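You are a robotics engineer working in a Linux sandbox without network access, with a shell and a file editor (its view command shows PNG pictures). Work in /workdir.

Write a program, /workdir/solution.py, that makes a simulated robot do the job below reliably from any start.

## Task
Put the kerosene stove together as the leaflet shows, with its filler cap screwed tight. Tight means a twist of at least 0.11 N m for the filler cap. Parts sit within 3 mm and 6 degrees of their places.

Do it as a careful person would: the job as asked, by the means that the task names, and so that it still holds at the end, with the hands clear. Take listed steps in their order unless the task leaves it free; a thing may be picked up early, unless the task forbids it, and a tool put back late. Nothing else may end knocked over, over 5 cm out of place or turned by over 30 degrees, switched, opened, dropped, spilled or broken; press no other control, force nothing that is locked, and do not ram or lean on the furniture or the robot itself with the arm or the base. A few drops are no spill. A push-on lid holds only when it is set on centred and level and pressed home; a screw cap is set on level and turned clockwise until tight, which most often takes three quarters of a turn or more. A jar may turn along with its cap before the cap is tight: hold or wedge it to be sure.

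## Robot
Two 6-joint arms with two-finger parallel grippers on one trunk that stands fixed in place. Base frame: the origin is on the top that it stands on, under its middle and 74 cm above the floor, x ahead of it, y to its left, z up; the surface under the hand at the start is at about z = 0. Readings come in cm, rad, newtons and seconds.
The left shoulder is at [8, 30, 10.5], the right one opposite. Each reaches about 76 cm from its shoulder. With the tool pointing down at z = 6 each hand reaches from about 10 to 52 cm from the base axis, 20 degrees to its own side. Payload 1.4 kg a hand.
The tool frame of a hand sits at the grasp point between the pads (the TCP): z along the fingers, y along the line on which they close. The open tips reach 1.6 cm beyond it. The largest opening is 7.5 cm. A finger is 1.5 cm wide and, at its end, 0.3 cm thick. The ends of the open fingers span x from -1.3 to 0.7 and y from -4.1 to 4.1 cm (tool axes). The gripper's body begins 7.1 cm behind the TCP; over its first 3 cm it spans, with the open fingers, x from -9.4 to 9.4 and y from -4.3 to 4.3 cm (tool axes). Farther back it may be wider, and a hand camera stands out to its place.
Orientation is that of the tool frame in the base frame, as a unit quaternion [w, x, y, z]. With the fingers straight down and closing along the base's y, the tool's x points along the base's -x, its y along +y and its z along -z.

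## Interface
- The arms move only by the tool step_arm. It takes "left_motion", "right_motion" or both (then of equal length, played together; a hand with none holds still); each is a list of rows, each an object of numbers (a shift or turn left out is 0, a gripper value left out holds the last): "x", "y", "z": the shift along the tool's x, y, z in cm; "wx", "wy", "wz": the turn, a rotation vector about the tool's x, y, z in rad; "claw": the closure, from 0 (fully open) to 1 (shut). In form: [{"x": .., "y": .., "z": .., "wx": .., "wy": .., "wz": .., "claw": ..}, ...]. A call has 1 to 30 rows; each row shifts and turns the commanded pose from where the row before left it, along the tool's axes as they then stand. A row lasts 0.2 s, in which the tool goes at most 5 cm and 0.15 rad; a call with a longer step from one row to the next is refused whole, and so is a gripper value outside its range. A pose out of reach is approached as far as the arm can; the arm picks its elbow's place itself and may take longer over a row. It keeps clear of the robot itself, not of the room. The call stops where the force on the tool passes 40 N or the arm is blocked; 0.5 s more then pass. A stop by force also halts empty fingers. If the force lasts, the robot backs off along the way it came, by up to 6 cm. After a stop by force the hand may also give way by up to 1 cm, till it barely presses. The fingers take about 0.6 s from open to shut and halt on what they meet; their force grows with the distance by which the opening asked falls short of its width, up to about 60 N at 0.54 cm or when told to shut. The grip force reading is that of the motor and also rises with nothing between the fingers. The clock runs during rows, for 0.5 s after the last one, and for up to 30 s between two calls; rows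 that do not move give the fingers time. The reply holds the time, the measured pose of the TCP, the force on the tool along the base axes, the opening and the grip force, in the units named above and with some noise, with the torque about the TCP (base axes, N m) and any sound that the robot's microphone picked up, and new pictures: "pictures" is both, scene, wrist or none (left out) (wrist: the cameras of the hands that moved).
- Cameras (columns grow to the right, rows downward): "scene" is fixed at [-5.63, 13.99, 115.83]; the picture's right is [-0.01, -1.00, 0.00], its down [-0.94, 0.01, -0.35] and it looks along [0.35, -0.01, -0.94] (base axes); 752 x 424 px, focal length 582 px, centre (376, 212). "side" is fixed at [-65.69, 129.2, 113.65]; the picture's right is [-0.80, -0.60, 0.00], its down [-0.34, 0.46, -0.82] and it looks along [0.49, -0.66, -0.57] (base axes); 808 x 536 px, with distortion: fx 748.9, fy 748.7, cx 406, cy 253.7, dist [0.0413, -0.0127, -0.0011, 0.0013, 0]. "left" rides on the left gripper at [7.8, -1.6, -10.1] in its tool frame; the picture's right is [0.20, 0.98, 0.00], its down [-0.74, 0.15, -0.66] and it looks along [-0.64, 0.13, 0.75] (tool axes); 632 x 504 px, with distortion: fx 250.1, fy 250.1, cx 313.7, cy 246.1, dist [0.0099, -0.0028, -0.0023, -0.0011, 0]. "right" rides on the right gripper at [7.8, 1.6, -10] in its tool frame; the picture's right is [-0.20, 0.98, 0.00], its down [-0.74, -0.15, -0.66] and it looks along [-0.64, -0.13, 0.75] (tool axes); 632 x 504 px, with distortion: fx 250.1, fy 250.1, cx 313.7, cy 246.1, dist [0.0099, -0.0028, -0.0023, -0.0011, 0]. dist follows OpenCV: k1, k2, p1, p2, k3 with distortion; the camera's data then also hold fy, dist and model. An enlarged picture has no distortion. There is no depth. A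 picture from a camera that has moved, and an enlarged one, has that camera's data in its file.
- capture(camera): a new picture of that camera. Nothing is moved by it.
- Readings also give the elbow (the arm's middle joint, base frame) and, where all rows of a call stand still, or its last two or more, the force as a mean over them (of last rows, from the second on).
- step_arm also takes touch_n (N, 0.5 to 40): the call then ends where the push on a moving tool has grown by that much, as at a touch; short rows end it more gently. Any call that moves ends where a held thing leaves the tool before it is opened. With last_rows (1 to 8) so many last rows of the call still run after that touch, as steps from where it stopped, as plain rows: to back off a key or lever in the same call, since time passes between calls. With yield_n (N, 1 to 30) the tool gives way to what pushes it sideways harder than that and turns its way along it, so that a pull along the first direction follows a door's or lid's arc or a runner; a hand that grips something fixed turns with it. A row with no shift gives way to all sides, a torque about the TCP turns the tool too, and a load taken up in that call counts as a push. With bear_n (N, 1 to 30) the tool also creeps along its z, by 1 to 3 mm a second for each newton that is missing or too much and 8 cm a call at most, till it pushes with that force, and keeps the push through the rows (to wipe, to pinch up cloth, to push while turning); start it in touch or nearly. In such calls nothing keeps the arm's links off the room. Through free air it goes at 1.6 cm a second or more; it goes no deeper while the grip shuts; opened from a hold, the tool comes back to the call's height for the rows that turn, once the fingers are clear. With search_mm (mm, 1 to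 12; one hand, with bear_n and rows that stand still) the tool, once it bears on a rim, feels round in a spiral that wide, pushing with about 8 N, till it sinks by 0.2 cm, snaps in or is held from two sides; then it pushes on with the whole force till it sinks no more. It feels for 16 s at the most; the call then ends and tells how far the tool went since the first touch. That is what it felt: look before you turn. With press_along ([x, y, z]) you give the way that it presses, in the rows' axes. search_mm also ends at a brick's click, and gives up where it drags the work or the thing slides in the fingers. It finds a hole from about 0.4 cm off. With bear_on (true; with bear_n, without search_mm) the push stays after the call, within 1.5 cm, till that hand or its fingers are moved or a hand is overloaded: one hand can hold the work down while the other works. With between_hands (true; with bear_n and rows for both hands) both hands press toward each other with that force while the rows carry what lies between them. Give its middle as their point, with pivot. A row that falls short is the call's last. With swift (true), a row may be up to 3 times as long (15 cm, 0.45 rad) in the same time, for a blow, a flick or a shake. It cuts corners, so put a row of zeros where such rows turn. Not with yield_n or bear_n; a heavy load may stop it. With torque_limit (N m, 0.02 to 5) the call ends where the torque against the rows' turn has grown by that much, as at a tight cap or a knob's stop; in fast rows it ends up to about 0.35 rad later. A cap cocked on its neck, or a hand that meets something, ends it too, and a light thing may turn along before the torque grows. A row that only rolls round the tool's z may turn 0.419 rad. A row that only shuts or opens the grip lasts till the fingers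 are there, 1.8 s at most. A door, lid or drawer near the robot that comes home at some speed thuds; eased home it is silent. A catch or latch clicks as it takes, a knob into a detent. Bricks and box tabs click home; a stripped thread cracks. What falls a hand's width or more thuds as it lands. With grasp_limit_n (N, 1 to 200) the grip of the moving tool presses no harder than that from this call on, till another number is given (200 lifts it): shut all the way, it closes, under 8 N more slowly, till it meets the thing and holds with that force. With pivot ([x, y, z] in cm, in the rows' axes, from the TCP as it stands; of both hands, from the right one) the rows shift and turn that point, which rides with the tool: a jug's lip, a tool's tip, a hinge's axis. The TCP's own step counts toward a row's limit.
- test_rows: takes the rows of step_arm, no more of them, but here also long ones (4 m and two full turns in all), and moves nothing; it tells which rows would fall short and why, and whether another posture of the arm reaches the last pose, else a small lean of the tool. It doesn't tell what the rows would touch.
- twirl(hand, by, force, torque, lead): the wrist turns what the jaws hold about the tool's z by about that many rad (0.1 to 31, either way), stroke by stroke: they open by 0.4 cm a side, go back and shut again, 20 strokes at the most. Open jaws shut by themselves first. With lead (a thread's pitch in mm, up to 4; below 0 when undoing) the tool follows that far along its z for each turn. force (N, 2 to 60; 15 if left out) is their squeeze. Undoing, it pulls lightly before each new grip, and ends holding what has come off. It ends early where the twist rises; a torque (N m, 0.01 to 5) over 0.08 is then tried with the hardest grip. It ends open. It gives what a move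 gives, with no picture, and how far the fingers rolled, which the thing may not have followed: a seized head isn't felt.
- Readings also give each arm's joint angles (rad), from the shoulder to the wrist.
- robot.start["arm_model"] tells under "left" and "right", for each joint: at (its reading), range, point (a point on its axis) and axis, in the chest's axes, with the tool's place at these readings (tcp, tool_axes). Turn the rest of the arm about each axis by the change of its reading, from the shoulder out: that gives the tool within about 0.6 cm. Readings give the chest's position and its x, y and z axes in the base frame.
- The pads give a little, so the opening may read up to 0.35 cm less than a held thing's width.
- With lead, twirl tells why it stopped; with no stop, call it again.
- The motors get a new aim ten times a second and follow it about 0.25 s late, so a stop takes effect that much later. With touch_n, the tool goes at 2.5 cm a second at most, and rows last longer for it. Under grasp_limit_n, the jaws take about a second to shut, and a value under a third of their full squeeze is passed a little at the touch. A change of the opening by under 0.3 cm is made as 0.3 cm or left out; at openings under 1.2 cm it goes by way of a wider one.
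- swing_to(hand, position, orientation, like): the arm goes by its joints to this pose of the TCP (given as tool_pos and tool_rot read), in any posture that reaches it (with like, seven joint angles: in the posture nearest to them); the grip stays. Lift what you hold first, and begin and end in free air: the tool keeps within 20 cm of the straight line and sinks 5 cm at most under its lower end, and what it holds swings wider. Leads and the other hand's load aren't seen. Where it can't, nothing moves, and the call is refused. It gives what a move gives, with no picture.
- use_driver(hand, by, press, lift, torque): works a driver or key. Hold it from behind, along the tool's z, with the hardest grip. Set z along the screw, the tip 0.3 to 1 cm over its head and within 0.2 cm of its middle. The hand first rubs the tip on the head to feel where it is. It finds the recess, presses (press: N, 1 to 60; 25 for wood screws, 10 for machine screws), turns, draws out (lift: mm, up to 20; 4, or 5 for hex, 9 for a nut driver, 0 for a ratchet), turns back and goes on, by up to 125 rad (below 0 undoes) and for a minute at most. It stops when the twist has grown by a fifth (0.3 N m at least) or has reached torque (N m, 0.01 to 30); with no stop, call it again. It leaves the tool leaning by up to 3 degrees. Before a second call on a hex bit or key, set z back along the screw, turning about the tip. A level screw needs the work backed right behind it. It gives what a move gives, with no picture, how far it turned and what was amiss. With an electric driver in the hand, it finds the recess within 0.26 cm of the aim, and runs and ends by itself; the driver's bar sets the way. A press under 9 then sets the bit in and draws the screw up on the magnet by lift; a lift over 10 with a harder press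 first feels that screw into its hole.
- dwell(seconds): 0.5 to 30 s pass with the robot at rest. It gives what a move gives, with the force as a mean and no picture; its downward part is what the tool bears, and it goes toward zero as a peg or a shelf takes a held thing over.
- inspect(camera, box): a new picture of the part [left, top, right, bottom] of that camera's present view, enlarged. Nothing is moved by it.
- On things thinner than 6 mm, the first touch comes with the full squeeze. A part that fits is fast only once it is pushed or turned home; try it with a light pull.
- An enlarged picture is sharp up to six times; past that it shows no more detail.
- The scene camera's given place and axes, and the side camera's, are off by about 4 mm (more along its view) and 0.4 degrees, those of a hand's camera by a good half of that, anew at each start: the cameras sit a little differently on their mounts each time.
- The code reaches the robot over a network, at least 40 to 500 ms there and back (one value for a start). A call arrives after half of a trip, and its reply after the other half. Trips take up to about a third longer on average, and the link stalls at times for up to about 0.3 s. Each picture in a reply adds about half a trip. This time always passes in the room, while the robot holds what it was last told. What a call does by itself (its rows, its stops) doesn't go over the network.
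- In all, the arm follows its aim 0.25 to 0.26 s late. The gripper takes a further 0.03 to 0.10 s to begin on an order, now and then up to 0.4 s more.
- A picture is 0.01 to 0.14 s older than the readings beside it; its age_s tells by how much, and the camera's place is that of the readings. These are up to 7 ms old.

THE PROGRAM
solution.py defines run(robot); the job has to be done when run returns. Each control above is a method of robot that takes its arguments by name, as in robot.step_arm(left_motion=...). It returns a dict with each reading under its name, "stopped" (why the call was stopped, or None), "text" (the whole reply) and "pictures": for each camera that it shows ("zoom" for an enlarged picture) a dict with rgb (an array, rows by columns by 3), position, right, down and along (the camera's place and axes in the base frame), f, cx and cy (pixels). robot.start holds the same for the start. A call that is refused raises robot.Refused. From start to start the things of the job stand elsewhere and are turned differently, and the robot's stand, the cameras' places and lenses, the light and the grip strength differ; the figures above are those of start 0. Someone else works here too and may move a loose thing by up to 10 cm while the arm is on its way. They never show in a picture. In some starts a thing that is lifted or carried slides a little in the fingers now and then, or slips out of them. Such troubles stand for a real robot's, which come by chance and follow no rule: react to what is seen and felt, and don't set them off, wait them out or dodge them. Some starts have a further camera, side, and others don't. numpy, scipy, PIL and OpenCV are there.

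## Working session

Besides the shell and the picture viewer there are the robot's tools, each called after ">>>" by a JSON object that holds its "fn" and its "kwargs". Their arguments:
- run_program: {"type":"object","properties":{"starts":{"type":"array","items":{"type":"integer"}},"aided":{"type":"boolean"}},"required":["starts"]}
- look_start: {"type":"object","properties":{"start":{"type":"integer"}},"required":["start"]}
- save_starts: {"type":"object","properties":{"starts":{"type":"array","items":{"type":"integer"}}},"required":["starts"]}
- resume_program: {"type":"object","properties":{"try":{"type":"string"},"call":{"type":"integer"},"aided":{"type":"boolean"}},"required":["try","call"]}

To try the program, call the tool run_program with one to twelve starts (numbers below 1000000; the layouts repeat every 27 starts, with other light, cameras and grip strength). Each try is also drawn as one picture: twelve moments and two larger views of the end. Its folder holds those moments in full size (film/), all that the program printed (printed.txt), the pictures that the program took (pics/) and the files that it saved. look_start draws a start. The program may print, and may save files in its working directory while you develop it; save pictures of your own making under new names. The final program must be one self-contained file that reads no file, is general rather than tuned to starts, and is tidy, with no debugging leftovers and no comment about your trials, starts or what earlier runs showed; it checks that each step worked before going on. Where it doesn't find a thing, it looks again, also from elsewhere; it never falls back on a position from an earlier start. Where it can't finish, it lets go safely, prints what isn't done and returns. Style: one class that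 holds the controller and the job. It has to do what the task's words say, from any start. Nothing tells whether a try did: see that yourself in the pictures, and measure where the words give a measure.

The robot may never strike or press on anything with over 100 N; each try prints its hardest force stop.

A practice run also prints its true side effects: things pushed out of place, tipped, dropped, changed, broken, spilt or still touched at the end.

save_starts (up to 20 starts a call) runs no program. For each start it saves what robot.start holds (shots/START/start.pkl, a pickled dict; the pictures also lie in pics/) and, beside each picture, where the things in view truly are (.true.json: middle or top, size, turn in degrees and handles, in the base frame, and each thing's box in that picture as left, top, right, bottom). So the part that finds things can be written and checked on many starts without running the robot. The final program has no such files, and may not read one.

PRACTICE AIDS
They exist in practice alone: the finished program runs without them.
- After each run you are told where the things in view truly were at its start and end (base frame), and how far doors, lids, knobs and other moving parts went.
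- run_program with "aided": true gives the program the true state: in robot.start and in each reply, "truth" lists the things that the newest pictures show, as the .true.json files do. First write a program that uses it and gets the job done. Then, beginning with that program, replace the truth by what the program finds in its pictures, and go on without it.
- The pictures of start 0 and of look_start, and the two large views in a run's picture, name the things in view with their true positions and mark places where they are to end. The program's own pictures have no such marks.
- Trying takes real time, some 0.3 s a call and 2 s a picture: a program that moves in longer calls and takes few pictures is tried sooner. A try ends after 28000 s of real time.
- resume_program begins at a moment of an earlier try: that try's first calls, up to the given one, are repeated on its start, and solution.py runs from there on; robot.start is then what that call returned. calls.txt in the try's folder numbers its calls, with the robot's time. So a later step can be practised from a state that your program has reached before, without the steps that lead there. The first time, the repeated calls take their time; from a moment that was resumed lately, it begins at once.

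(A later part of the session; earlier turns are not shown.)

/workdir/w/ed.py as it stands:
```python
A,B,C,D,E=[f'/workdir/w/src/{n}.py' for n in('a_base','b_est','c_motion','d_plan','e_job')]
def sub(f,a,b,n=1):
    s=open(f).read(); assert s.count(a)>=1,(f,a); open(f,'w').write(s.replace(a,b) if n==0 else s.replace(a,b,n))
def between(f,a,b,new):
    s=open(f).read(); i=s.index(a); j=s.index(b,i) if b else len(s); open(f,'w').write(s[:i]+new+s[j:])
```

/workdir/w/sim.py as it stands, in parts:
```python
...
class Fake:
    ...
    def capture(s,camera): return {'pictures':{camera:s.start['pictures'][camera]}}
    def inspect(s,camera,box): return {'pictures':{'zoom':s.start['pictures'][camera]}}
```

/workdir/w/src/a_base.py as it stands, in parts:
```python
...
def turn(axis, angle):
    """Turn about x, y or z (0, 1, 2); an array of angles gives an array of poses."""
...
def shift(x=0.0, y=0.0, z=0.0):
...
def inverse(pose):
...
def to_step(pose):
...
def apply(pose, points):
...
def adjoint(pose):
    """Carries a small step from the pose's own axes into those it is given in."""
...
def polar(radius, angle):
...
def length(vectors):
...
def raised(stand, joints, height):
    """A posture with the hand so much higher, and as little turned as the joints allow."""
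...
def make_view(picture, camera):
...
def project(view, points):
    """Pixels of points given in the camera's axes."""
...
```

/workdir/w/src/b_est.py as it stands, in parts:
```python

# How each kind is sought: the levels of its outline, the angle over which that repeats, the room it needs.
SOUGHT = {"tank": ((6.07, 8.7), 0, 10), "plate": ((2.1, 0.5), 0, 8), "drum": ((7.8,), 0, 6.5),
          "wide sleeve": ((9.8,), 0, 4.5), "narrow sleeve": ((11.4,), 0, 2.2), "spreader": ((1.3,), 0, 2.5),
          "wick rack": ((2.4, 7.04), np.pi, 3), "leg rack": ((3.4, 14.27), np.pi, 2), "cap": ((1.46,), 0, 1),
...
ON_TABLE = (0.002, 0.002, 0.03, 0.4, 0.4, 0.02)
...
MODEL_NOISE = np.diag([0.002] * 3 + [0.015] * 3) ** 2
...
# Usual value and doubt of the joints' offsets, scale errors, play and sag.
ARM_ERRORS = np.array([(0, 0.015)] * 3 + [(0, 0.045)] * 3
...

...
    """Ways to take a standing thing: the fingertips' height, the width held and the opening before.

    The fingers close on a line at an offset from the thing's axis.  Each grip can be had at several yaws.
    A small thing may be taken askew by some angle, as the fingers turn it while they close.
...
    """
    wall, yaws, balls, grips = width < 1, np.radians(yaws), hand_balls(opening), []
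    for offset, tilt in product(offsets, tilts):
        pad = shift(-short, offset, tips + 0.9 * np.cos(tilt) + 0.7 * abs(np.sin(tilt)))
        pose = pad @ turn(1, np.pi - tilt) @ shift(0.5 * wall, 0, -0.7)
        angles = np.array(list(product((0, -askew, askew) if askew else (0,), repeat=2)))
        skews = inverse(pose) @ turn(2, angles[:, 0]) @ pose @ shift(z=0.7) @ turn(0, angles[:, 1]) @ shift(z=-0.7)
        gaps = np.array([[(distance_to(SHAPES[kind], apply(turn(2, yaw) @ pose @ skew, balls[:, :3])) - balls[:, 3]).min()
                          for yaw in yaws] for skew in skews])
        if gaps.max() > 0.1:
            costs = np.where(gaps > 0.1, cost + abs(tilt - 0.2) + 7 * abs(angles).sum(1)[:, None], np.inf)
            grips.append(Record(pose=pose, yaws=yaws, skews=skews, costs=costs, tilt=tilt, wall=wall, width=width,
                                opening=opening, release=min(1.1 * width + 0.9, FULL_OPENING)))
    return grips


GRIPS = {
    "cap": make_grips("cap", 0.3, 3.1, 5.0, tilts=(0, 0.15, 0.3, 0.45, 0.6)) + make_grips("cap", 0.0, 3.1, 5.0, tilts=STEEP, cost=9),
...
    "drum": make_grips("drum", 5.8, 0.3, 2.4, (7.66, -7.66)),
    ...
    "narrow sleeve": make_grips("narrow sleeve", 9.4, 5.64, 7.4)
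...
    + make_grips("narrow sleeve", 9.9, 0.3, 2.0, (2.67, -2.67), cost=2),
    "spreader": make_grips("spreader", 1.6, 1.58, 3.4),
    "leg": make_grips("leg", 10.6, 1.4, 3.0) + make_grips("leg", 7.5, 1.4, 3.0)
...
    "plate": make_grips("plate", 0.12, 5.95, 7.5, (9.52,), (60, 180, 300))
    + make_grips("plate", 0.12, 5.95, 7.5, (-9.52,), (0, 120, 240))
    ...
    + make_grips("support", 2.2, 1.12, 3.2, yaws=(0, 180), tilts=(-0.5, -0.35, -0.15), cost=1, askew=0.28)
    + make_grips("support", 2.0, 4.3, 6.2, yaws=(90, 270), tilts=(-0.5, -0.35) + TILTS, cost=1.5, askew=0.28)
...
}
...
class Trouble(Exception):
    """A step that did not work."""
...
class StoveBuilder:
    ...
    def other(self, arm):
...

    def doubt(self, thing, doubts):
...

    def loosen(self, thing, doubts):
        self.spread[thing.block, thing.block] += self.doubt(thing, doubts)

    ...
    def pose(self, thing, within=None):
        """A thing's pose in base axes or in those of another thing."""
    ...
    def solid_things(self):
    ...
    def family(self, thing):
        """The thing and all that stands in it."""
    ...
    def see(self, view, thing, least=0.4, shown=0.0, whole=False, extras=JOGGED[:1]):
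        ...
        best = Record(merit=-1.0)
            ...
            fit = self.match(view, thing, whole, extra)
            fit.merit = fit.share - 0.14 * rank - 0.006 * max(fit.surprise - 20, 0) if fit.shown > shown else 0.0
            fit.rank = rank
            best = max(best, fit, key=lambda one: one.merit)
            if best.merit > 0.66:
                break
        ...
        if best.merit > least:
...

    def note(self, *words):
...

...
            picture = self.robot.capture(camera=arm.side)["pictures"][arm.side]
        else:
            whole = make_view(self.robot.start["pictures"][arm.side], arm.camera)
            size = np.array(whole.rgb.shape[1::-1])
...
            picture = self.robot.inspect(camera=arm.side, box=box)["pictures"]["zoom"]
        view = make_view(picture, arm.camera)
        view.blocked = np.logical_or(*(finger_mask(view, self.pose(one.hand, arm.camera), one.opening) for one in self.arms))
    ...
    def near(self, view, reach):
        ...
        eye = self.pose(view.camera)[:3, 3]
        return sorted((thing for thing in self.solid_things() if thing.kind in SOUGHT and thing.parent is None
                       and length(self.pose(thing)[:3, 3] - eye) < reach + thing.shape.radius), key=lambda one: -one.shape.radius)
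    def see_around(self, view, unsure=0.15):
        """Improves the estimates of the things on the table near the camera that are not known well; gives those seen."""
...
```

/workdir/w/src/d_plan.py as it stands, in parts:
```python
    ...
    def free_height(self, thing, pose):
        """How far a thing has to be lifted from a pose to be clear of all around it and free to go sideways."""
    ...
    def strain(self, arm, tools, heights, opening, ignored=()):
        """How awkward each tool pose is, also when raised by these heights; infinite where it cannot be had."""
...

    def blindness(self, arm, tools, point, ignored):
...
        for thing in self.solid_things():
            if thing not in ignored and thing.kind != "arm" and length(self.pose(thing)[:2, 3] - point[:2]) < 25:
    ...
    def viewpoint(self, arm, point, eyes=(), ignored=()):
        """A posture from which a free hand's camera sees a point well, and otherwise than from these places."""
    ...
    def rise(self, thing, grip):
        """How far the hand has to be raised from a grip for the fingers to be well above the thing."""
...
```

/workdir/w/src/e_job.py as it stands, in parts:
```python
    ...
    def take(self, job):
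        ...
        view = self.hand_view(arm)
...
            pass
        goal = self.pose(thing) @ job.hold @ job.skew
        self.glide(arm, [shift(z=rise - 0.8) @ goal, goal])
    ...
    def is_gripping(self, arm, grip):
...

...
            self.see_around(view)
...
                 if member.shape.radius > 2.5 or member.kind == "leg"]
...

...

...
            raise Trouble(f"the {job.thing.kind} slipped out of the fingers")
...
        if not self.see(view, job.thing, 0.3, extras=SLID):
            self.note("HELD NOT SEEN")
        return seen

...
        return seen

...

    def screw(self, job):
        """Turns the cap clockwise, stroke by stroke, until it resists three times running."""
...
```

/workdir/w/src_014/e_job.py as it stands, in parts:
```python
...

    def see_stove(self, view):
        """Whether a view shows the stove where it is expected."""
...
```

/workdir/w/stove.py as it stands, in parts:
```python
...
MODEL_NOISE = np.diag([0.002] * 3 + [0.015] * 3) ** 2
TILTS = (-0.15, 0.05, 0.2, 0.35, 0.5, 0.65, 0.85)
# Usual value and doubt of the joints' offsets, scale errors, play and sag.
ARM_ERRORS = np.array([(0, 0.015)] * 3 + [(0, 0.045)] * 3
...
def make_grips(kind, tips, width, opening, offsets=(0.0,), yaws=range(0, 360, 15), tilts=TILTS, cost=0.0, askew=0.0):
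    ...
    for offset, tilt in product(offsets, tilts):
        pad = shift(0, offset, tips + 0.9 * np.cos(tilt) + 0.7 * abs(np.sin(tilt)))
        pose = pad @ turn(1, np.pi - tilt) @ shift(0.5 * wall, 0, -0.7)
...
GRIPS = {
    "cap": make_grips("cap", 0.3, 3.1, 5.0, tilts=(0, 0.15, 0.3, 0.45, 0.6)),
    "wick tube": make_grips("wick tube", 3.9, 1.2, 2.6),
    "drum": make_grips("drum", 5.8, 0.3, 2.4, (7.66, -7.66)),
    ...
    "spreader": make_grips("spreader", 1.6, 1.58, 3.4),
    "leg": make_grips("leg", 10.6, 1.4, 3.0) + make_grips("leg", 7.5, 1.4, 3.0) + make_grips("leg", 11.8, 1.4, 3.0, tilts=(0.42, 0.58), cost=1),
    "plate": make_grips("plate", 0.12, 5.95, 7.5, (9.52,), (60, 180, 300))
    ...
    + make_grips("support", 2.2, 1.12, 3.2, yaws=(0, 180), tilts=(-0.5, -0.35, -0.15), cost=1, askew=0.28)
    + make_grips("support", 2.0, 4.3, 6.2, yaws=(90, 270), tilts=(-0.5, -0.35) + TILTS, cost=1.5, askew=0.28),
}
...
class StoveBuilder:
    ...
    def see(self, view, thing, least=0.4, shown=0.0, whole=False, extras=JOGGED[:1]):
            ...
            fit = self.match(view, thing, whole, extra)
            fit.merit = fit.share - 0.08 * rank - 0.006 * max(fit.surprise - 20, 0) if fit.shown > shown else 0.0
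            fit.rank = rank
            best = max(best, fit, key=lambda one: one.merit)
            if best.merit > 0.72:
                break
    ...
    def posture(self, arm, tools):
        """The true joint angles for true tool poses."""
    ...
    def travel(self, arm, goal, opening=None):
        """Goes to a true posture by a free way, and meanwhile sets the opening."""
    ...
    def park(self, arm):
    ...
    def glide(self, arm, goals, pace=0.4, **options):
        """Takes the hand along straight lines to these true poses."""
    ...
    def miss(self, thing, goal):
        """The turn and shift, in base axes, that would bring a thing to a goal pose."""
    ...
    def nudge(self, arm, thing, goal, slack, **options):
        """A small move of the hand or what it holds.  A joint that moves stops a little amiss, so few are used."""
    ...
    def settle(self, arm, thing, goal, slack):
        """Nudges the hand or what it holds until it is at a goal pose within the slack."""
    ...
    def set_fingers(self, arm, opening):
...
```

```bash
cd /workdir/w; python3 - <<'EOF'
from ed import *
# ---- estimation
between(B,'# How each kind is sought','MODEL_NOISE =','''# How each kind is sought: the levels of its outline, the angle over which that repeats, the room it needs.
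SOUGHT = {"tank": ((6.07, 8.7), 0, 10), "plate": ((2.1, 0.5), 0, 8), "drum": ((7.8,), 0, 6.5),
          "wide sleeve": ((9.8,), 0, 4.5), "narrow sleeve": ((11.4,), 0, 2.2), "spreader": ((1.3,), 0, 2.5),
          "wick rack": ((2.4, 7.04), np.pi, 3), "leg rack": ((3.4, 14.27), np.pi, 2), "cap": ((1.46,), 0, 1),
          "support": ((3.45,), np.pi, 0.8)}
# How the things that can fall over come to lie, with their middle over the origin.
LYING = {kind: [shift(z=height) @ turn(axis, np.pi / 2) @ shift(z=-SHAPES[kind].height / 2) for axis, height in rests]
         for kind, rests in {"wick tube": [(0, 0.6)], "leg": [(0, 0.7)], "narrow sleeve": [(0, 2.82)], "cap": [(0, 1.57)],
                             "support": [(0, 0.56), (1, 2.15)]}.items()}
ON_TABLE = (0.002, 0.002, 0.03, 0.4, 0.4, 0.02)
# Growing doubts about a thing that was jogged, one that sits askew and one that slid in the fingers.
JOGGED = np.array([[0] * 6, [0.005, 0.005, 0.03, 0.25, 0.25, 0.05], [0.01, 0.01, 0.1, 0.8, 0.8, 0.1]])
ASKEW = np.array([[0] * 6, [0.04, 0.04, 0.04, 0.15, 0.15, 0.2], [0.12, 0.12, 0.12, 0.4, 0.4, 0.6]])
SLID = np.array([[0] * 6, [0.01, 0.06, 0.01, 0.25, 0.03, 0.25], [0.03, 0.2, 0.03, 0.7, 0.05, 0.7]])
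''')
between(B,'def make_grips','    wall, yaws','''def make_grips(kind, tips, width, opening, offsets=(0.0,), yaws=range(0, 360, 15), tilts=TILTS, cost=0.0, askew=0.0, short=0.0):
    """Ways to take a standing thing: the fingertips' height, the width held and the opening before.

    The fingers close on a line at an offset from the thing's axis.  Each grip can be had at several yaws.
    A small thing may be taken askew by some angle, as the fingers turn it while they close.
    Steeply tilted grips that stop short of the axis also reach a thing that lies on the table.
    """
''')
sub(B,'pad = shift(0, offset, tips','pad = shift(-short, offset, tips')
sub(B,'''    "wick tube": make_grips("wick tube", 3.9, 1.2, 2.6),''','''    "wick tube": make_grips("wick tube", 3.9, 1.2, 2.6) + make_grips("wick tube", 3.9, 1.2, 2.6, tilts=STEEP, cost=5, short=0.5),''')
sub(B,'''tilts=(0, 0.15, 0.3, 0.45, 0.6)),''','''tilts=(0, 0.15, 0.3, 0.45, 0.6)) + make_grips("cap", 0.0, 3.1, 5.0, tilts=STEEP, cost=9),''')
sub(B,'''    + make_grips("narrow sleeve", 9.9''','''    + make_grips("narrow sleeve", 7.5, 5.64, 7.4, tilts=STEEP, cost=5)
    + make_grips("narrow sleeve", 9.9''')
sub(B,''' + make_grips("leg", 11.8, 1.4, 3.0, tilts=(0.42, 0.58), cost=1),''','''
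    + make_grips("leg", 11.8, 1.4, 3.0, tilts=(0.42, 0.58), cost=1) + make_grips("leg", 7.5, 1.4, 3.0, tilts=STEEP, cost=5, short=0.4),''')
sub(B,'''cost=1.5, askew=0.28),''','''cost=1.5, askew=0.28)
    + make_grips("support", 1.5, 4.3, 6.2, yaws=(90, 270), tilts=STEEP, cost=5, askew=0.28, short=0.55)
    + make_grips("support", 1.5, 1.12, 3.2, yaws=(0, 180), tilts=STEEP, cost=5, askew=0.25),''')
sub(B,'''TILTS = (-0.15, 0.05, 0.2, 0.35, 0.5, 0.65, 0.85)
''','''TILTS, STEEP = (-0.15, 0.05, 0.2, 0.35, 0.5, 0.65, 0.85), (0.95, 1.1)
''')
between(B,'    def doubt(self','    def loosen','''    def doubt(self, thing, doubts):
        """Covariance of a thing's pose from doubts in its parent's axes; a held thing turns about the grasp point."""
        carry = inverse(thing.base)
        if thing.parent is None or not thing.parent.arm:
            carry[:3, 3] = 0
        return adjoint(carry) @ np.diag(np.square(doubts)) @ adjoint(carry).T

''')
sub(B,'fit.share - 0.08 * rank','fit.share - 0.14 * rank')
sub(B,'best.merit > 0.72','best.merit > 0.66')
between(B,'    def hand_view','        view = make_view(picture, arm.camera)','''    def hand_view(self, arm, point=None, zoom=1.0):
        """A picture from a hand's camera, which may be enlarged around a point in base axes."""
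        if zoom < 1.2:
            picture = self.robot.capture(camera=arm.side)["pictures"][arm.side]
        else:
            whole = make_view(self.robot.start["pictures"][arm.side], arm.camera)
            size = np.array(whole.rgb.shape[1::-1])
            middle, part = project(whole, apply(inverse(self.pose(arm.camera)), point)), size / min(zoom, 6)
            low = np.clip(middle - part / 2, 0, size - part).astype(int)
            box = [*low.tolist(), *(low + part).astype(int).tolist()]
            picture = self.robot.inspect(camera=arm.side, box=box)["pictures"]["zoom"]
''')
# ---- planning
between(D,'    def blindness','        for thing in self.solid_things()','''    def blindness(self, arm, tools, point, ignored):
        """For each tool pose, whether a point is hidden from the hand's camera or beyond its picture."""
        cameras = tools @ self.pose(arm.camera, arm.hand)
        eyes, ahead = cameras[:, :3, 3], apply(inverse(cameras), point[None])[:, 0]
        hidden = ahead[:, 1] < -0.9 * ahead[:, 2]
''')
# ---- job
between(E,'    def see_stove','    def screw','''    def see_holder(self, view, holder):
        """Whether a view shows a rack or the stove where it is expected; the bare table is always there."""
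        if holder not in self.family(self.tank):
            self.see_around(view)
            return holder is None or self.see(view, holder, whole=True, extras=JOGGED)
        seen = [self.see(view, self.tank, 0.45, shown=0.08, extras=JOGGED[:2])]
        seen += [self.see(view, member, 0.45, shown=0.08) for member in self.family(self.tank)[1:]
                 if member.shape.radius > 2.5 or member.kind == "leg"]
        return any(seen) or self.see(view, self.tank, 0.45, shown=0.05, whole=True, extras=JOGGED)

    def above_seat(self, job, height, aside=(0, 0)):
        """The pose of a job's part at some height above its seat."""
        return shift(*aside, height) @ self.pose(job.seat.parent) @ job.target

    def aim(self, job, arm, zoom=1.0):
        """Looks at the held part and at what it goes into; tells whether the latter shows."""
        view = self.hand_view(arm, self.above_seat(job, job.seat.depth + 1.5)[:3, 3], zoom)
        if not self.is_gripping(job.arm, job.arm.grip):
            raise Trouble(f"the {job.thing.kind} slipped out of the fingers")
        seen = self.see_holder(view, job.seat.parent)
        if not self.see(view, job.thing, 0.3, extras=SLID):
            self.note("HELD NOT SEEN")
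        return seen

    def watch(self, job):
        """Has the free hand look from the side at the held part and at what it goes into; tells whether the latter shows."""
        free, mouth = self.other(job.arm), self.above_seat(job, job.seat.depth + 0.3)[:3, 3]
        self.travel(free, self.viewpoint(free, mouth, [self.pose(job.arm.camera)[:3, 3]], [job.thing]))
        self.note("WATCH", self.pose(free.camera)[:3, 3] - mouth)
        far = length(self.pose(free.camera)[:3, 3] - mouth)
        self.loosen(job.thing, SLID[1] / 2)
        seen = self.aim(job, free, far / 18)
        if seen and job.thing.shape.radius < 2.5:
            self.aim(job, free, far / 7)
        self.park(free)
        return seen

    def lower(self, job, aside, slack):
        """Lowers the lined-up part slowly and in stages; tells whether it went in all the way."""
        arm, thing, depth = job.arm, job.thing, job.seat.depth
        for height in [*np.arange(depth - 0.8, -0.1, -0.9), -0.25]:
            loose = slack * (2.5, 2.5, 1, 0.6, 0.6, 0.4) if height > depth - 1.2 else slack
            self.nudge(arm, thing, self.above_seat(job, height, aside), loose, 0.05, free=False, bearing=height > -0.2)
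            self.note("dip" if height > depth - 1.2 else "down", self.miss(thing, self.above_seat(job, max(height, 0))) * 10, "F", self.reply[arm.side + "_force"])
            if self.miss(thing, self.above_seat(job, max(height, 0)))[5] < -0.42:
                return False
        return True

    def set_in(self, job):
        """Carries the held part over its seat, lines it up and lowers it in."""
        arm, thing, depth = job.arm, job.thing, job.seat.depth

        def tool(height):
            return self.above_seat(job, height) @ self.pose(arm.hand, thing)

        lift = max(self.free_height(thing, self.above_seat(job, 0)), depth + 1.5)
        self.travel(arm, raised(self.pose(arm.foot), self.posture(arm, tool(depth + 1.5)), lift - depth - 1.5))
        if not (self.aim(job, arm) or self.watch(job)):
            raise Missing(self.root(job.seat.parent))
        if not np.isfinite(self.strain(arm, tool(0)[None], (0, depth + 0.5), arm.opening, [thing])):
            raise Trouble(f"the {thing.kind} cannot be set in as it is held")
        self.glide(arm, [tool(max(lift - 1.5, depth + 1.2)), tool(depth + 0.5)])
        small = thing.shape.radius < 2.5
        fine = 0.07 if small else 0.1
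        slack = np.array([0.015, 0.015, {"plate": 0.008, "support": 0.02}.get(thing.kind, 0.3), fine, fine, 0.25])
        sight = np.arctan2(*(tool(0) - self.pose(arm.camera))[1::-1, 3])
        for attempt, aside in enumerate([(0, 0)] * 4 + [polar(0.2, sight + k * np.pi / 2) for k in (2, 0, 1, 3)]):
            seen = self.aim(job, arm, 1 + small)
            if attempt in (2, 4) or (attempt == 1 and not seen):
                self.watch(job)
            self.settle(arm, thing, self.above_seat(job, depth + 0.4, aside), slack)
            if self.lower(job, aside, slack):
                return
            self.lift(arm, self.miss(thing, self.above_seat(job, depth + 0.6))[5])
        raise Trouble(f"the {thing.kind} does not go in")

    def let_go(self, job):
        """Opens the fingers, draws back and checks that the part sits as it should."""
        arm, thing, seat = job.arm, job.thing, job.seat
        felt = -self.miss(thing, self.above_seat(job, 0))[5]
        self.set_fingers(arm, job.grip.release)
        arm.held = None
        self.put(thing, seat.parent, job.target, (0.02, 0.02, 0.02, 0.05, 0.05, 0.1) if seat.parent else ON_TABLE)
        self.lift(arm, self.rise(thing, job.grip))
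        view = self.hand_view(arm)
        self.see_holder(view, seat.parent)
        seen = self.see(view, thing, 0.35, extras=ASKEW)
        astray = to_step(inverse(job.target) @ self.pose(thing, seat.parent))
        self.note("seated", astray * 10, "felt", felt * 10, seen)
        if seat.parent and (length(astray[:2]) > 0.09 or length(astray[3:]) > 0.4):
            raise Trouble(f"the {thing.kind} does not sit in its place")

''')
between(E,'''        self.see_around(view)
        if not self.see(view, thing, 0.35, extras=JOGGED)''','''        goal = self.pose(thing) @ job.hold''','''        if not self.see_holder(view, thing.parent) | self.see(view, thing, 0.35, extras=ASKEW[:2] if thing.parent else JOGGED):
            pass
''')
EOF
grep -n "def take" -A14 src/e_job.py
```

```text
56:    def take(self, job):
57-        """Looks at a part from above, grips it and lifts it clear."""
58-        arm, thing, grip = job.arm, job.thing, job.grip
59-        rise = self.rise(thing, grip)
60-        self.approach(arm, shift(z=rise) @ self.pose(thing) @ job.hold @ job.skew, grip.opening)
61-        view = self.hand_view(arm)
62-        if not self.see_holder(view, thing.parent) | self.see(view, thing, 0.35, extras=ASKEW[:2] if thing.parent else JOGGED):
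63-            pass
64-        goal = self.pose(thing) @ job.hold @ job.skew
65-        self.glide(arm, [shift(z=rise - 0.8) @ goal, goal])
66-        self.settle(arm, arm.hand, goal, (0.03, 0.03, 0.03, 0.1, 0.1, 0.12))
67-        lift = self.free_height(thing, self.pose(thing))
68-        astray = to_step(self.pose(thing, arm.hand) @ job.hold @ job.skew)
69-        self.set_fingers(arm, 0)
70-        self.note("width", arm.opening, self.reply[arm.side + "_finger_force"], "astray", astray * 10)
```

```bash
cd /workdir/w && wc -l src/*.py && cat src/e_job.py
```

```text
  685 src/a_base.py
  445 src/b_est.py
  154 src/c_motion.py
  233 src/d_plan.py
  308 src/e_job.py
 1825 total

    # ------------------------------------------------------------ looking

    def calibrate(self, arm):
        """Looks at the tank and at what stands around it from several sides to learn the arm's errors."""
        yaws = np.radians(np.arange(0, 360, 15))
        tools, costs = [], []
        for rank, landmark in enumerate((self.tank, self.plate, self.drum, self.wide, self.wick_rack)):
            if self.known(landmark) and landmark.parent is None:
                top = max(self.pose(member)[2, 3] + member.shape.height for member in self.family(landmark))
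                for tilt, away in product((0.3, 0.5, 0.7, 0.9), (9, 14, 20)):
                    tools.append(shift(*self.pose(landmark)[:2, 3], top) @ turn(2, yaws) @ turn(1, np.pi - tilt) @ shift(1, 0, -away))
                    costs.append(self.strain(arm, tools[-1], (0, -4), FULL_OPENING) + 3 * np.sqrt(rank))
        postures, costs = self.posture(arm, np.vstack(tools)), np.hstack(costs)
        sightings = 0
        for opening in (6.0, 4.0, 2.0) * 3:
            goal = postures[costs.argmin()]
            costs += 5 * np.exp(-length(np.nan_to_num(postures - goal)) ** 2 / 0.8)
            self.travel(arm, goal, opening)
            view = self.hand_view(arm)
            self.see_fingers(view, arm)
            sightings += bool(self.see_around(view, 0))
            if sightings == 3:
                self.note("errors", self.state[arm.errors] * 100, self.state[arm.foot.block] * 10, self.state[arm.camera.block] * 10)
                return
        raise Trouble(f"the {arm.side} hand's camera does not see the things")

    def survey(self):
        """Checks in the scene camera's picture that the loose things are where they were, and seeks the others."""
        view = self.scene_view()
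        if self.table is None:
            self.learn_table(view)
        loose = [thing for thing in self.things if thing.kind in SOUGHT and (thing.parent is None or thing.base is None)]
        for thing in loose:
            if self.known(thing) and self.has_gone(view, thing):
                thing.base = None
        for thing in loose:
            if not self.known(thing):
                self.find(view, thing)
                self.note("  find", thing.kind, self.known(thing) and to_step(self.pose(thing)))

    # ------------------------------------------------------------ handling parts

    def approach(self, arm, tool, opening):
        """Goes to a low pose by way of a high one, from which it checks that nothing below has been moved."""
        goal = self.posture(arm, tool)
        high = raised(self.pose(arm.foot), goal, 16 - tool[2, 3])
        if tool[2, 3] < 13 and not arm.shunned and self.gaps(arm, high[None], hand_balls(opening), [arm.body])[0] > 1:
            self.travel(arm, high, opening)
            view = self.hand_view(arm)
            for thing in self.near(view, 30):
                if self.has_gone(view, thing):
                    raise Trouble(f"the {thing.kind} is not where it was")
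        self.travel(arm, goal, opening)

    def take(self, job):
        """Looks at a part from above, grips it and lifts it clear."""
        arm, thing, grip = job.arm, job.thing, job.grip
        rise = self.rise(thing, grip)
        self.approach(arm, shift(z=rise) @ self.pose(thing) @ job.hold @ job.skew, grip.opening)
        view = self.hand_view(arm)
        if not self.see_holder(view, thing.parent) | self.see(view, thing, 0.35, extras=ASKEW[:2] if thing.parent else JOGGED):
            pass
        goal = self.pose(thing) @ job.hold @ job.skew
        self.glide(arm, [shift(z=rise - 0.8) @ goal, goal])
        self.settle(arm, arm.hand, goal, (0.03, 0.03, 0.03, 0.1, 0.1, 0.12))
        lift = self.free_height(thing, self.pose(thing))
        astray = to_step(self.pose(thing, arm.hand) @ job.hold @ job.skew)
        self.set_fingers(arm, 0)
        self.note("width", arm.opening, self.reply[arm.side + "_finger_force"], "astray", astray * 10)
        if not self.is_gripping(arm, grip):
            raise Trouble(f"the fingers missed the {thing.kind}")
        self.put(thing, arm.hand, to_pose(astray * (0, 1, 0, 1, 0, 1)) @ inverse(job.hold),
                 (0.04, 0.02, 0.06, 0.1, 0.05, 0.08) if grip.wall else (0.008, 0.015, 0.015, 0.06, 0.02, 0.06))
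        arm.held, arm.grip = thing, grip
        self.lift(arm, lift + 0.5)
        self.note("lifted", lift, self.pose(thing)[2, 3], arm.opening)

    def is_gripping(self, arm, grip):
        return abs(arm.opening - grip.width) < 0.5 and arm.opening > 0.05

    def see_holder(self, view, holder):
        """Whether a view shows a rack or the stove where it is expected; the bare table is always there."""
        if holder not in self.family(self.tank):
            self.see_around(view)
            return holder is None or self.see(view, holder, whole=True, extras=JOGGED)
        seen = [self.see(view, self.tank, 0.45, shown=0.08, extras=JOGGED[:2])]
        seen += [self.see(view, member, 0.45, shown=0.08) for member in self.family(self.tank)[1:]
                 if member.shape.radius > 2.5 or member.kind == "leg"]
        return any(seen) or self.see(view, self.tank, 0.45, shown=0.05, whole=True, extras=JOGGED)

    def above_seat(self, job, height, aside=(0, 0)):
        """The pose of a job's part at some height above its seat."""
        return shift(*aside, height) @ self.pose(job.seat.parent) @ job.target

    def aim(self, job, arm, zoom=1.0):
        """Looks at the held part and at what it goes into; tells whether the latter shows."""
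        view = self.hand_view(arm, self.above_seat(job, job.seat.depth + 1.5)[:3, 3], zoom)
        if not self.is_gripping(job.arm, job.arm.grip):
            raise Trouble(f"the {job.thing.kind} slipped out of the fingers")
        seen = self.see_holder(view, job.seat.parent)
        if not self.see(view, job.thing, 0.3, extras=SLID):
            self.note("HELD NOT SEEN")
        return seen

    def watch(self, job):
        """Has the free hand look from the side at the held part and at what it goes into; tells whether the latter shows."""
        free, mouth = self.other(job.arm), self.above_seat(job, job.seat.depth + 0.3)[:3, 3]
        self.travel(free, self.viewpoint(free, mouth, [self.pose(job.arm.camera)[:3, 3]], [job.thing]))
        self.note("WATCH", self.pose(free.camera)[:3, 3] - mouth)
        far = length(self.pose(free.camera)[:3, 3] - mouth)
        self.loosen(job.thing, SLID[1] / 2)
        seen = self.aim(job, free, far / 18)
        if seen and job.thing.shape.radius < 2.5:
            self.aim(job, free, far / 7)
        self.park(free)
        return seen

    def lower(self, job, aside, slack):
        """Lowers the lined-up part slowly and in stages; tells whether it went in all the way."""
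        arm, thing, depth = job.arm, job.thing, job.seat.depth
        for height in [*np.arange(depth - 0.8, -0.1, -0.9), -0.25]:
            loose = slack * (2.5, 2.5, 1, 0.6, 0.6, 0.4) if height > depth - 1.2 else slack
            self.nudge(arm, thing, self.above_seat(job, height, aside), loose, 0.05, free=False, bearing=height > -0.2)
            self.note("dip" if height > depth - 1.2 else "down", self.miss(thing, self.above_seat(job, max(height, 0))) * 10, "F", self.reply[arm.side + "_force"])
            if self.miss(thing, self.above_seat(job, max(height, 0)))[5] < -0.42:
                return False
        return True

    def set_in(self, job):
        """Carries the held part over its seat, lines it up and lowers it in."""
        arm, thing, depth = job.arm, job.thing, job.seat.depth

        def tool(height):
            return self.above_seat(job, height) @ self.pose(arm.hand, thing)

        lift = max(self.free_height(thing, self.above_seat(job, 0)), depth + 1.5)
        self.travel(arm, raised(self.pose(arm.foot), self.posture(arm, tool(depth + 1.5)), lift - depth - 1.5))
        if not (self.aim(job, arm) or self.watch(job)):
            raise Missing(self.root(job.seat.parent))
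        if not np.isfinite(self.strain(arm, tool(0)[None], (0, depth + 0.5), arm.opening, [thing])):
            raise Trouble(f"the {thing.kind} cannot be set in as it is held")
        self.glide(arm, [tool(max(lift - 1.5, depth + 1.2)), tool(depth + 0.5)])
        small = thing.shape.radius < 2.5
        fine = 0.07 if small else 0.1
        slack = np.array([0.015, 0.015, {"plate": 0.008, "support": 0.02}.get(thing.kind, 0.3), fine, fine, 0.25])
        sight = np.arctan2(*(tool(0) - self.pose(arm.camera))[1::-1, 3])
        for attempt, aside in enumerate([(0, 0)] * 4 + [polar(0.2, sight + k * np.pi / 2) for k in (2, 0, 1, 3)]):
            seen = self.aim(job, arm, 1 + small)
            if attempt in (2, 4) or (attempt == 1 and not seen):
                self.watch(job)
            self.settle(arm, thing, self.above_seat(job, depth + 0.4, aside), slack)
            if self.lower(job, aside, slack):
                return
            self.lift(arm, self.miss(thing, self.above_seat(job, depth + 0.6))[5])
        raise Trouble(f"the {thing.kind} does not go in")

    def let_go(self, job):
        """Opens the fingers, draws back and checks that the part sits as it should."""
        arm, thing, seat = job.arm, job.thing, job.seat
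        felt = -self.miss(thing, self.above_seat(job, 0))[5]
        self.set_fingers(arm, job.grip.release)
        arm.held = None
        self.put(thing, seat.parent, job.target, (0.02, 0.02, 0.02, 0.05, 0.05, 0.1) if seat.parent else ON_TABLE)
        self.lift(arm, self.rise(thing, job.grip))
        view = self.hand_view(arm)
        self.see_holder(view, seat.parent)
        seen = self.see(view, thing, 0.35, extras=ASKEW)
        astray = to_step(inverse(job.target) @ self.pose(thing, seat.parent))
        self.note("seated", astray * 10, "felt", felt * 10, seen)
        if seat.parent and (length(astray[:2]) > 0.09 or length(astray[3:]) > 0.4):
            raise Trouble(f"the {thing.kind} does not sit in its place")

    def screw(self, job):
        """Turns the cap clockwise, stroke by stroke, until it resists three times running."""
        arm, cap, grip = job.arm, self.cap, job.grip
        height = CAP_LOOSE

        def tool(yaw, rise=0.0):
            return self.pose(self.tank) @ shift(*FILLER, height + rise) @ turn(2, yaw) @ grip.pose

        def yaw_now(near):
            across = self.pose(arm.hand, self.tank)[:2, 1]
            return near + (np.arctan2(-across[0], across[1]) - near + np.pi) % (2 * np.pi) - np.pi

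        across = grip.pose[:2, 1]
        grip = Record(**{**vars(grip), "pose": turn(2, -np.arctan2(-across[0], across[1])) @ grip.pose})
        start = yaw_now(0)
        offsets = np.radians(np.arange(0, 181, 10))
        usable = [np.cumprod(self.strain(arm, tool(start + sign * offsets), (0,), grip.release, [cap]) < 8).sum()
                  for sign in (-1, 1)]
        low = start - offsets[max(usable[0] - 1, 1)]
        high = min(start + offsets[max(usable[1] - 1, 0)], low + np.pi)
        self.note("stroke", np.degrees([low, start, high]))
        turned, stops = 0.0, []
        while turned < 25:
            while start > low + 0.15:
                try:
                    self.glide(arm, [tool(yaw, -0.15) for yaw in np.linspace(start, low, int((start - low) / 0.3) + 2)[1:]],
                               0.5, free=False, bearing=False, torque_limit=0.2)
                    turned, start = turned + start - low, low
                except Stopped as stop:
                    if "torque" not in str(stop):
                        raise
                    turned, start = turned + start - yaw_now(start), yaw_now(start)
                    stops.append(turned)
                self.note("turn", turned, stops, "miss", self.miss(arm.hand, tool(start)) * 10, "F", self.reply[arm.side + "_force"], "T", self.reply[arm.side + "_wrist_torque"], arm.opening)
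                if len(stops) > 2 and stops[-1] - stops[-3] < 0.3:
                    job.target = shift(*FILLER, CAP_TIGHT)
                    return
            self.set_fingers(arm, grip.release)
            arm.held = None
            self.put(cap, self.tank, shift(*FILLER, height), (0.03, 0.03, 0, 0.04, 0.04, 0.2))
            start = high
            self.glide(arm, [tool(yaw) for yaw in np.linspace(low, high, 12)[1:]], 0.85)
            view = self.hand_view(arm)
            self.see(view, self.tank, extras=JOGGED[:2])
            self.see(view, cap)
            height = self.pose(cap, self.tank)[2, 3]
            self.note("cap", to_step(shift(*np.negative(FILLER)) @ self.pose(cap, self.tank)), to_step(self.pose(self.tank)))
            self.settle(arm, arm.hand, tool(high), (0.02, 0.02, 0.2, 0.08, 0.08, 0.12))
            self.set_fingers(arm, 0)
        raise Trouble("the cap does not get tight")

    def mount(self, things, seats):
        """Brings one of the things into one of the seats, or to a spot on the way there."""
        job = self.plan(things, seats)
        final = job.seat in seats
        self.note("=====", job.thing.kind, job.arm.side, job.cost, "tilt", job.grip.tilt, "w", job.grip.width, "t", self.reply["t"], "" if final else f"RELAY {job.target[:2, 3]}")
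        for arm in self.arms:
            if arm is not job.arm:
                self.park(arm)
        if not job.arm.held:
            self.take(job)
        self.set_in(job)
        if job.thing is self.cap and final:
            self.screw(job)
        self.let_go(job)
        if final:
            job.thing.seat = job.seat
        for arm in self.arms:
            arm.shunned = []

    def recover(self):
        """Draws the arms back, keeping what they still hold, and looks where things are now."""
        for arm in self.arms:
            if not self.is_parked(arm):
                self.hand_view(arm)
                arm.shunned.append(self.true_joints(arm))
                if arm.held and not self.is_gripping(arm, arm.grip):
                    arm.held.parent = arm.held.base = arm.held = None
                if not arm.held:
                    self.set_fingers(arm, arm.opening + 1.2)
                with suppress(Trouble):
                    self.lift(arm, 4)
                self.hand_view(arm)
                if not arm.held:
                    self.park(arm)
        self.survey()

    # ------------------------------------------------------------ the job

    def leaflet_steps(self):
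        """The leaflet's steps: the parts of each, and the seats that they go into."""
        def seat(parent, place, mouth, floor):
            return Record(parent=parent, pose=place @ shift(z=floor), depth=mouth - floor)

        middle = np.eye(4)
        return [([self.cap], [seat(self.tank, shift(*FILLER), NECK_TOP, CAP_LOOSE)]),
                (self.wicks, [seat(self.tank, shift(*at), BURNER_TOP, TANK_TOP) for at in WICK_HOLES]),
                ([self.drum], [seat(self.tank, middle, 9.41, BURNER_FLOOR)]),
                ([self.wide], [seat(self.tank, middle, 9.38, BURNER_FLOOR)]),
                ([self.narrow], [seat(self.tank, middle, 9.64, BURNER_FLOOR)]),
                ([self.spreader], [seat(self.narrow, middle, 11.4, 10.35)]),
                (self.legs, [seat(self.tank, shift(*at), SOCKET_TOP, TANK_TOP) for at in SOCKETS]),
                ([self.plate], [seat(self.tank, middle, TANK_TOP + 14.9, TANK_TOP + 13.45)]),
                (self.supports, [seat(self.plate, slot, 1.26, 0.5) for slot in SLOTS])]

    def build(self):
        for arm in self.arms:
            self.unfold(arm)
        self.survey()
        for arm in self.arms:
            try:
                self.calibrate(arm)
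            except Trouble as trouble:
                self.note("TROUBLE", trouble)
            self.park(arm)
        if not all(map(self.known, self.things)):
            self.survey()
        for parts, seats in self.steps:
            troubles = 0
            while troubles < 4:
                things = [part for part in parts if self.known(part) and part.seat is None]
                if not things or not self.known(seats[0].parent):
                    break
                try:
                    self.mount(things, [seat for seat in seats if all(part.seat is not seat for part in parts)])
                    troubles = 0
                except Trouble as trouble:
                    self.note("TROUBLE", trouble)
                    troubles += 1
                    self.recover()
            if any(arm.held for arm in self.arms):
                break
        self.note("UNDONE", [part.kind for parts, _ in self.steps for part in parts if part.seat is None])
        for arm in self.arms:
            self.park(arm)
```

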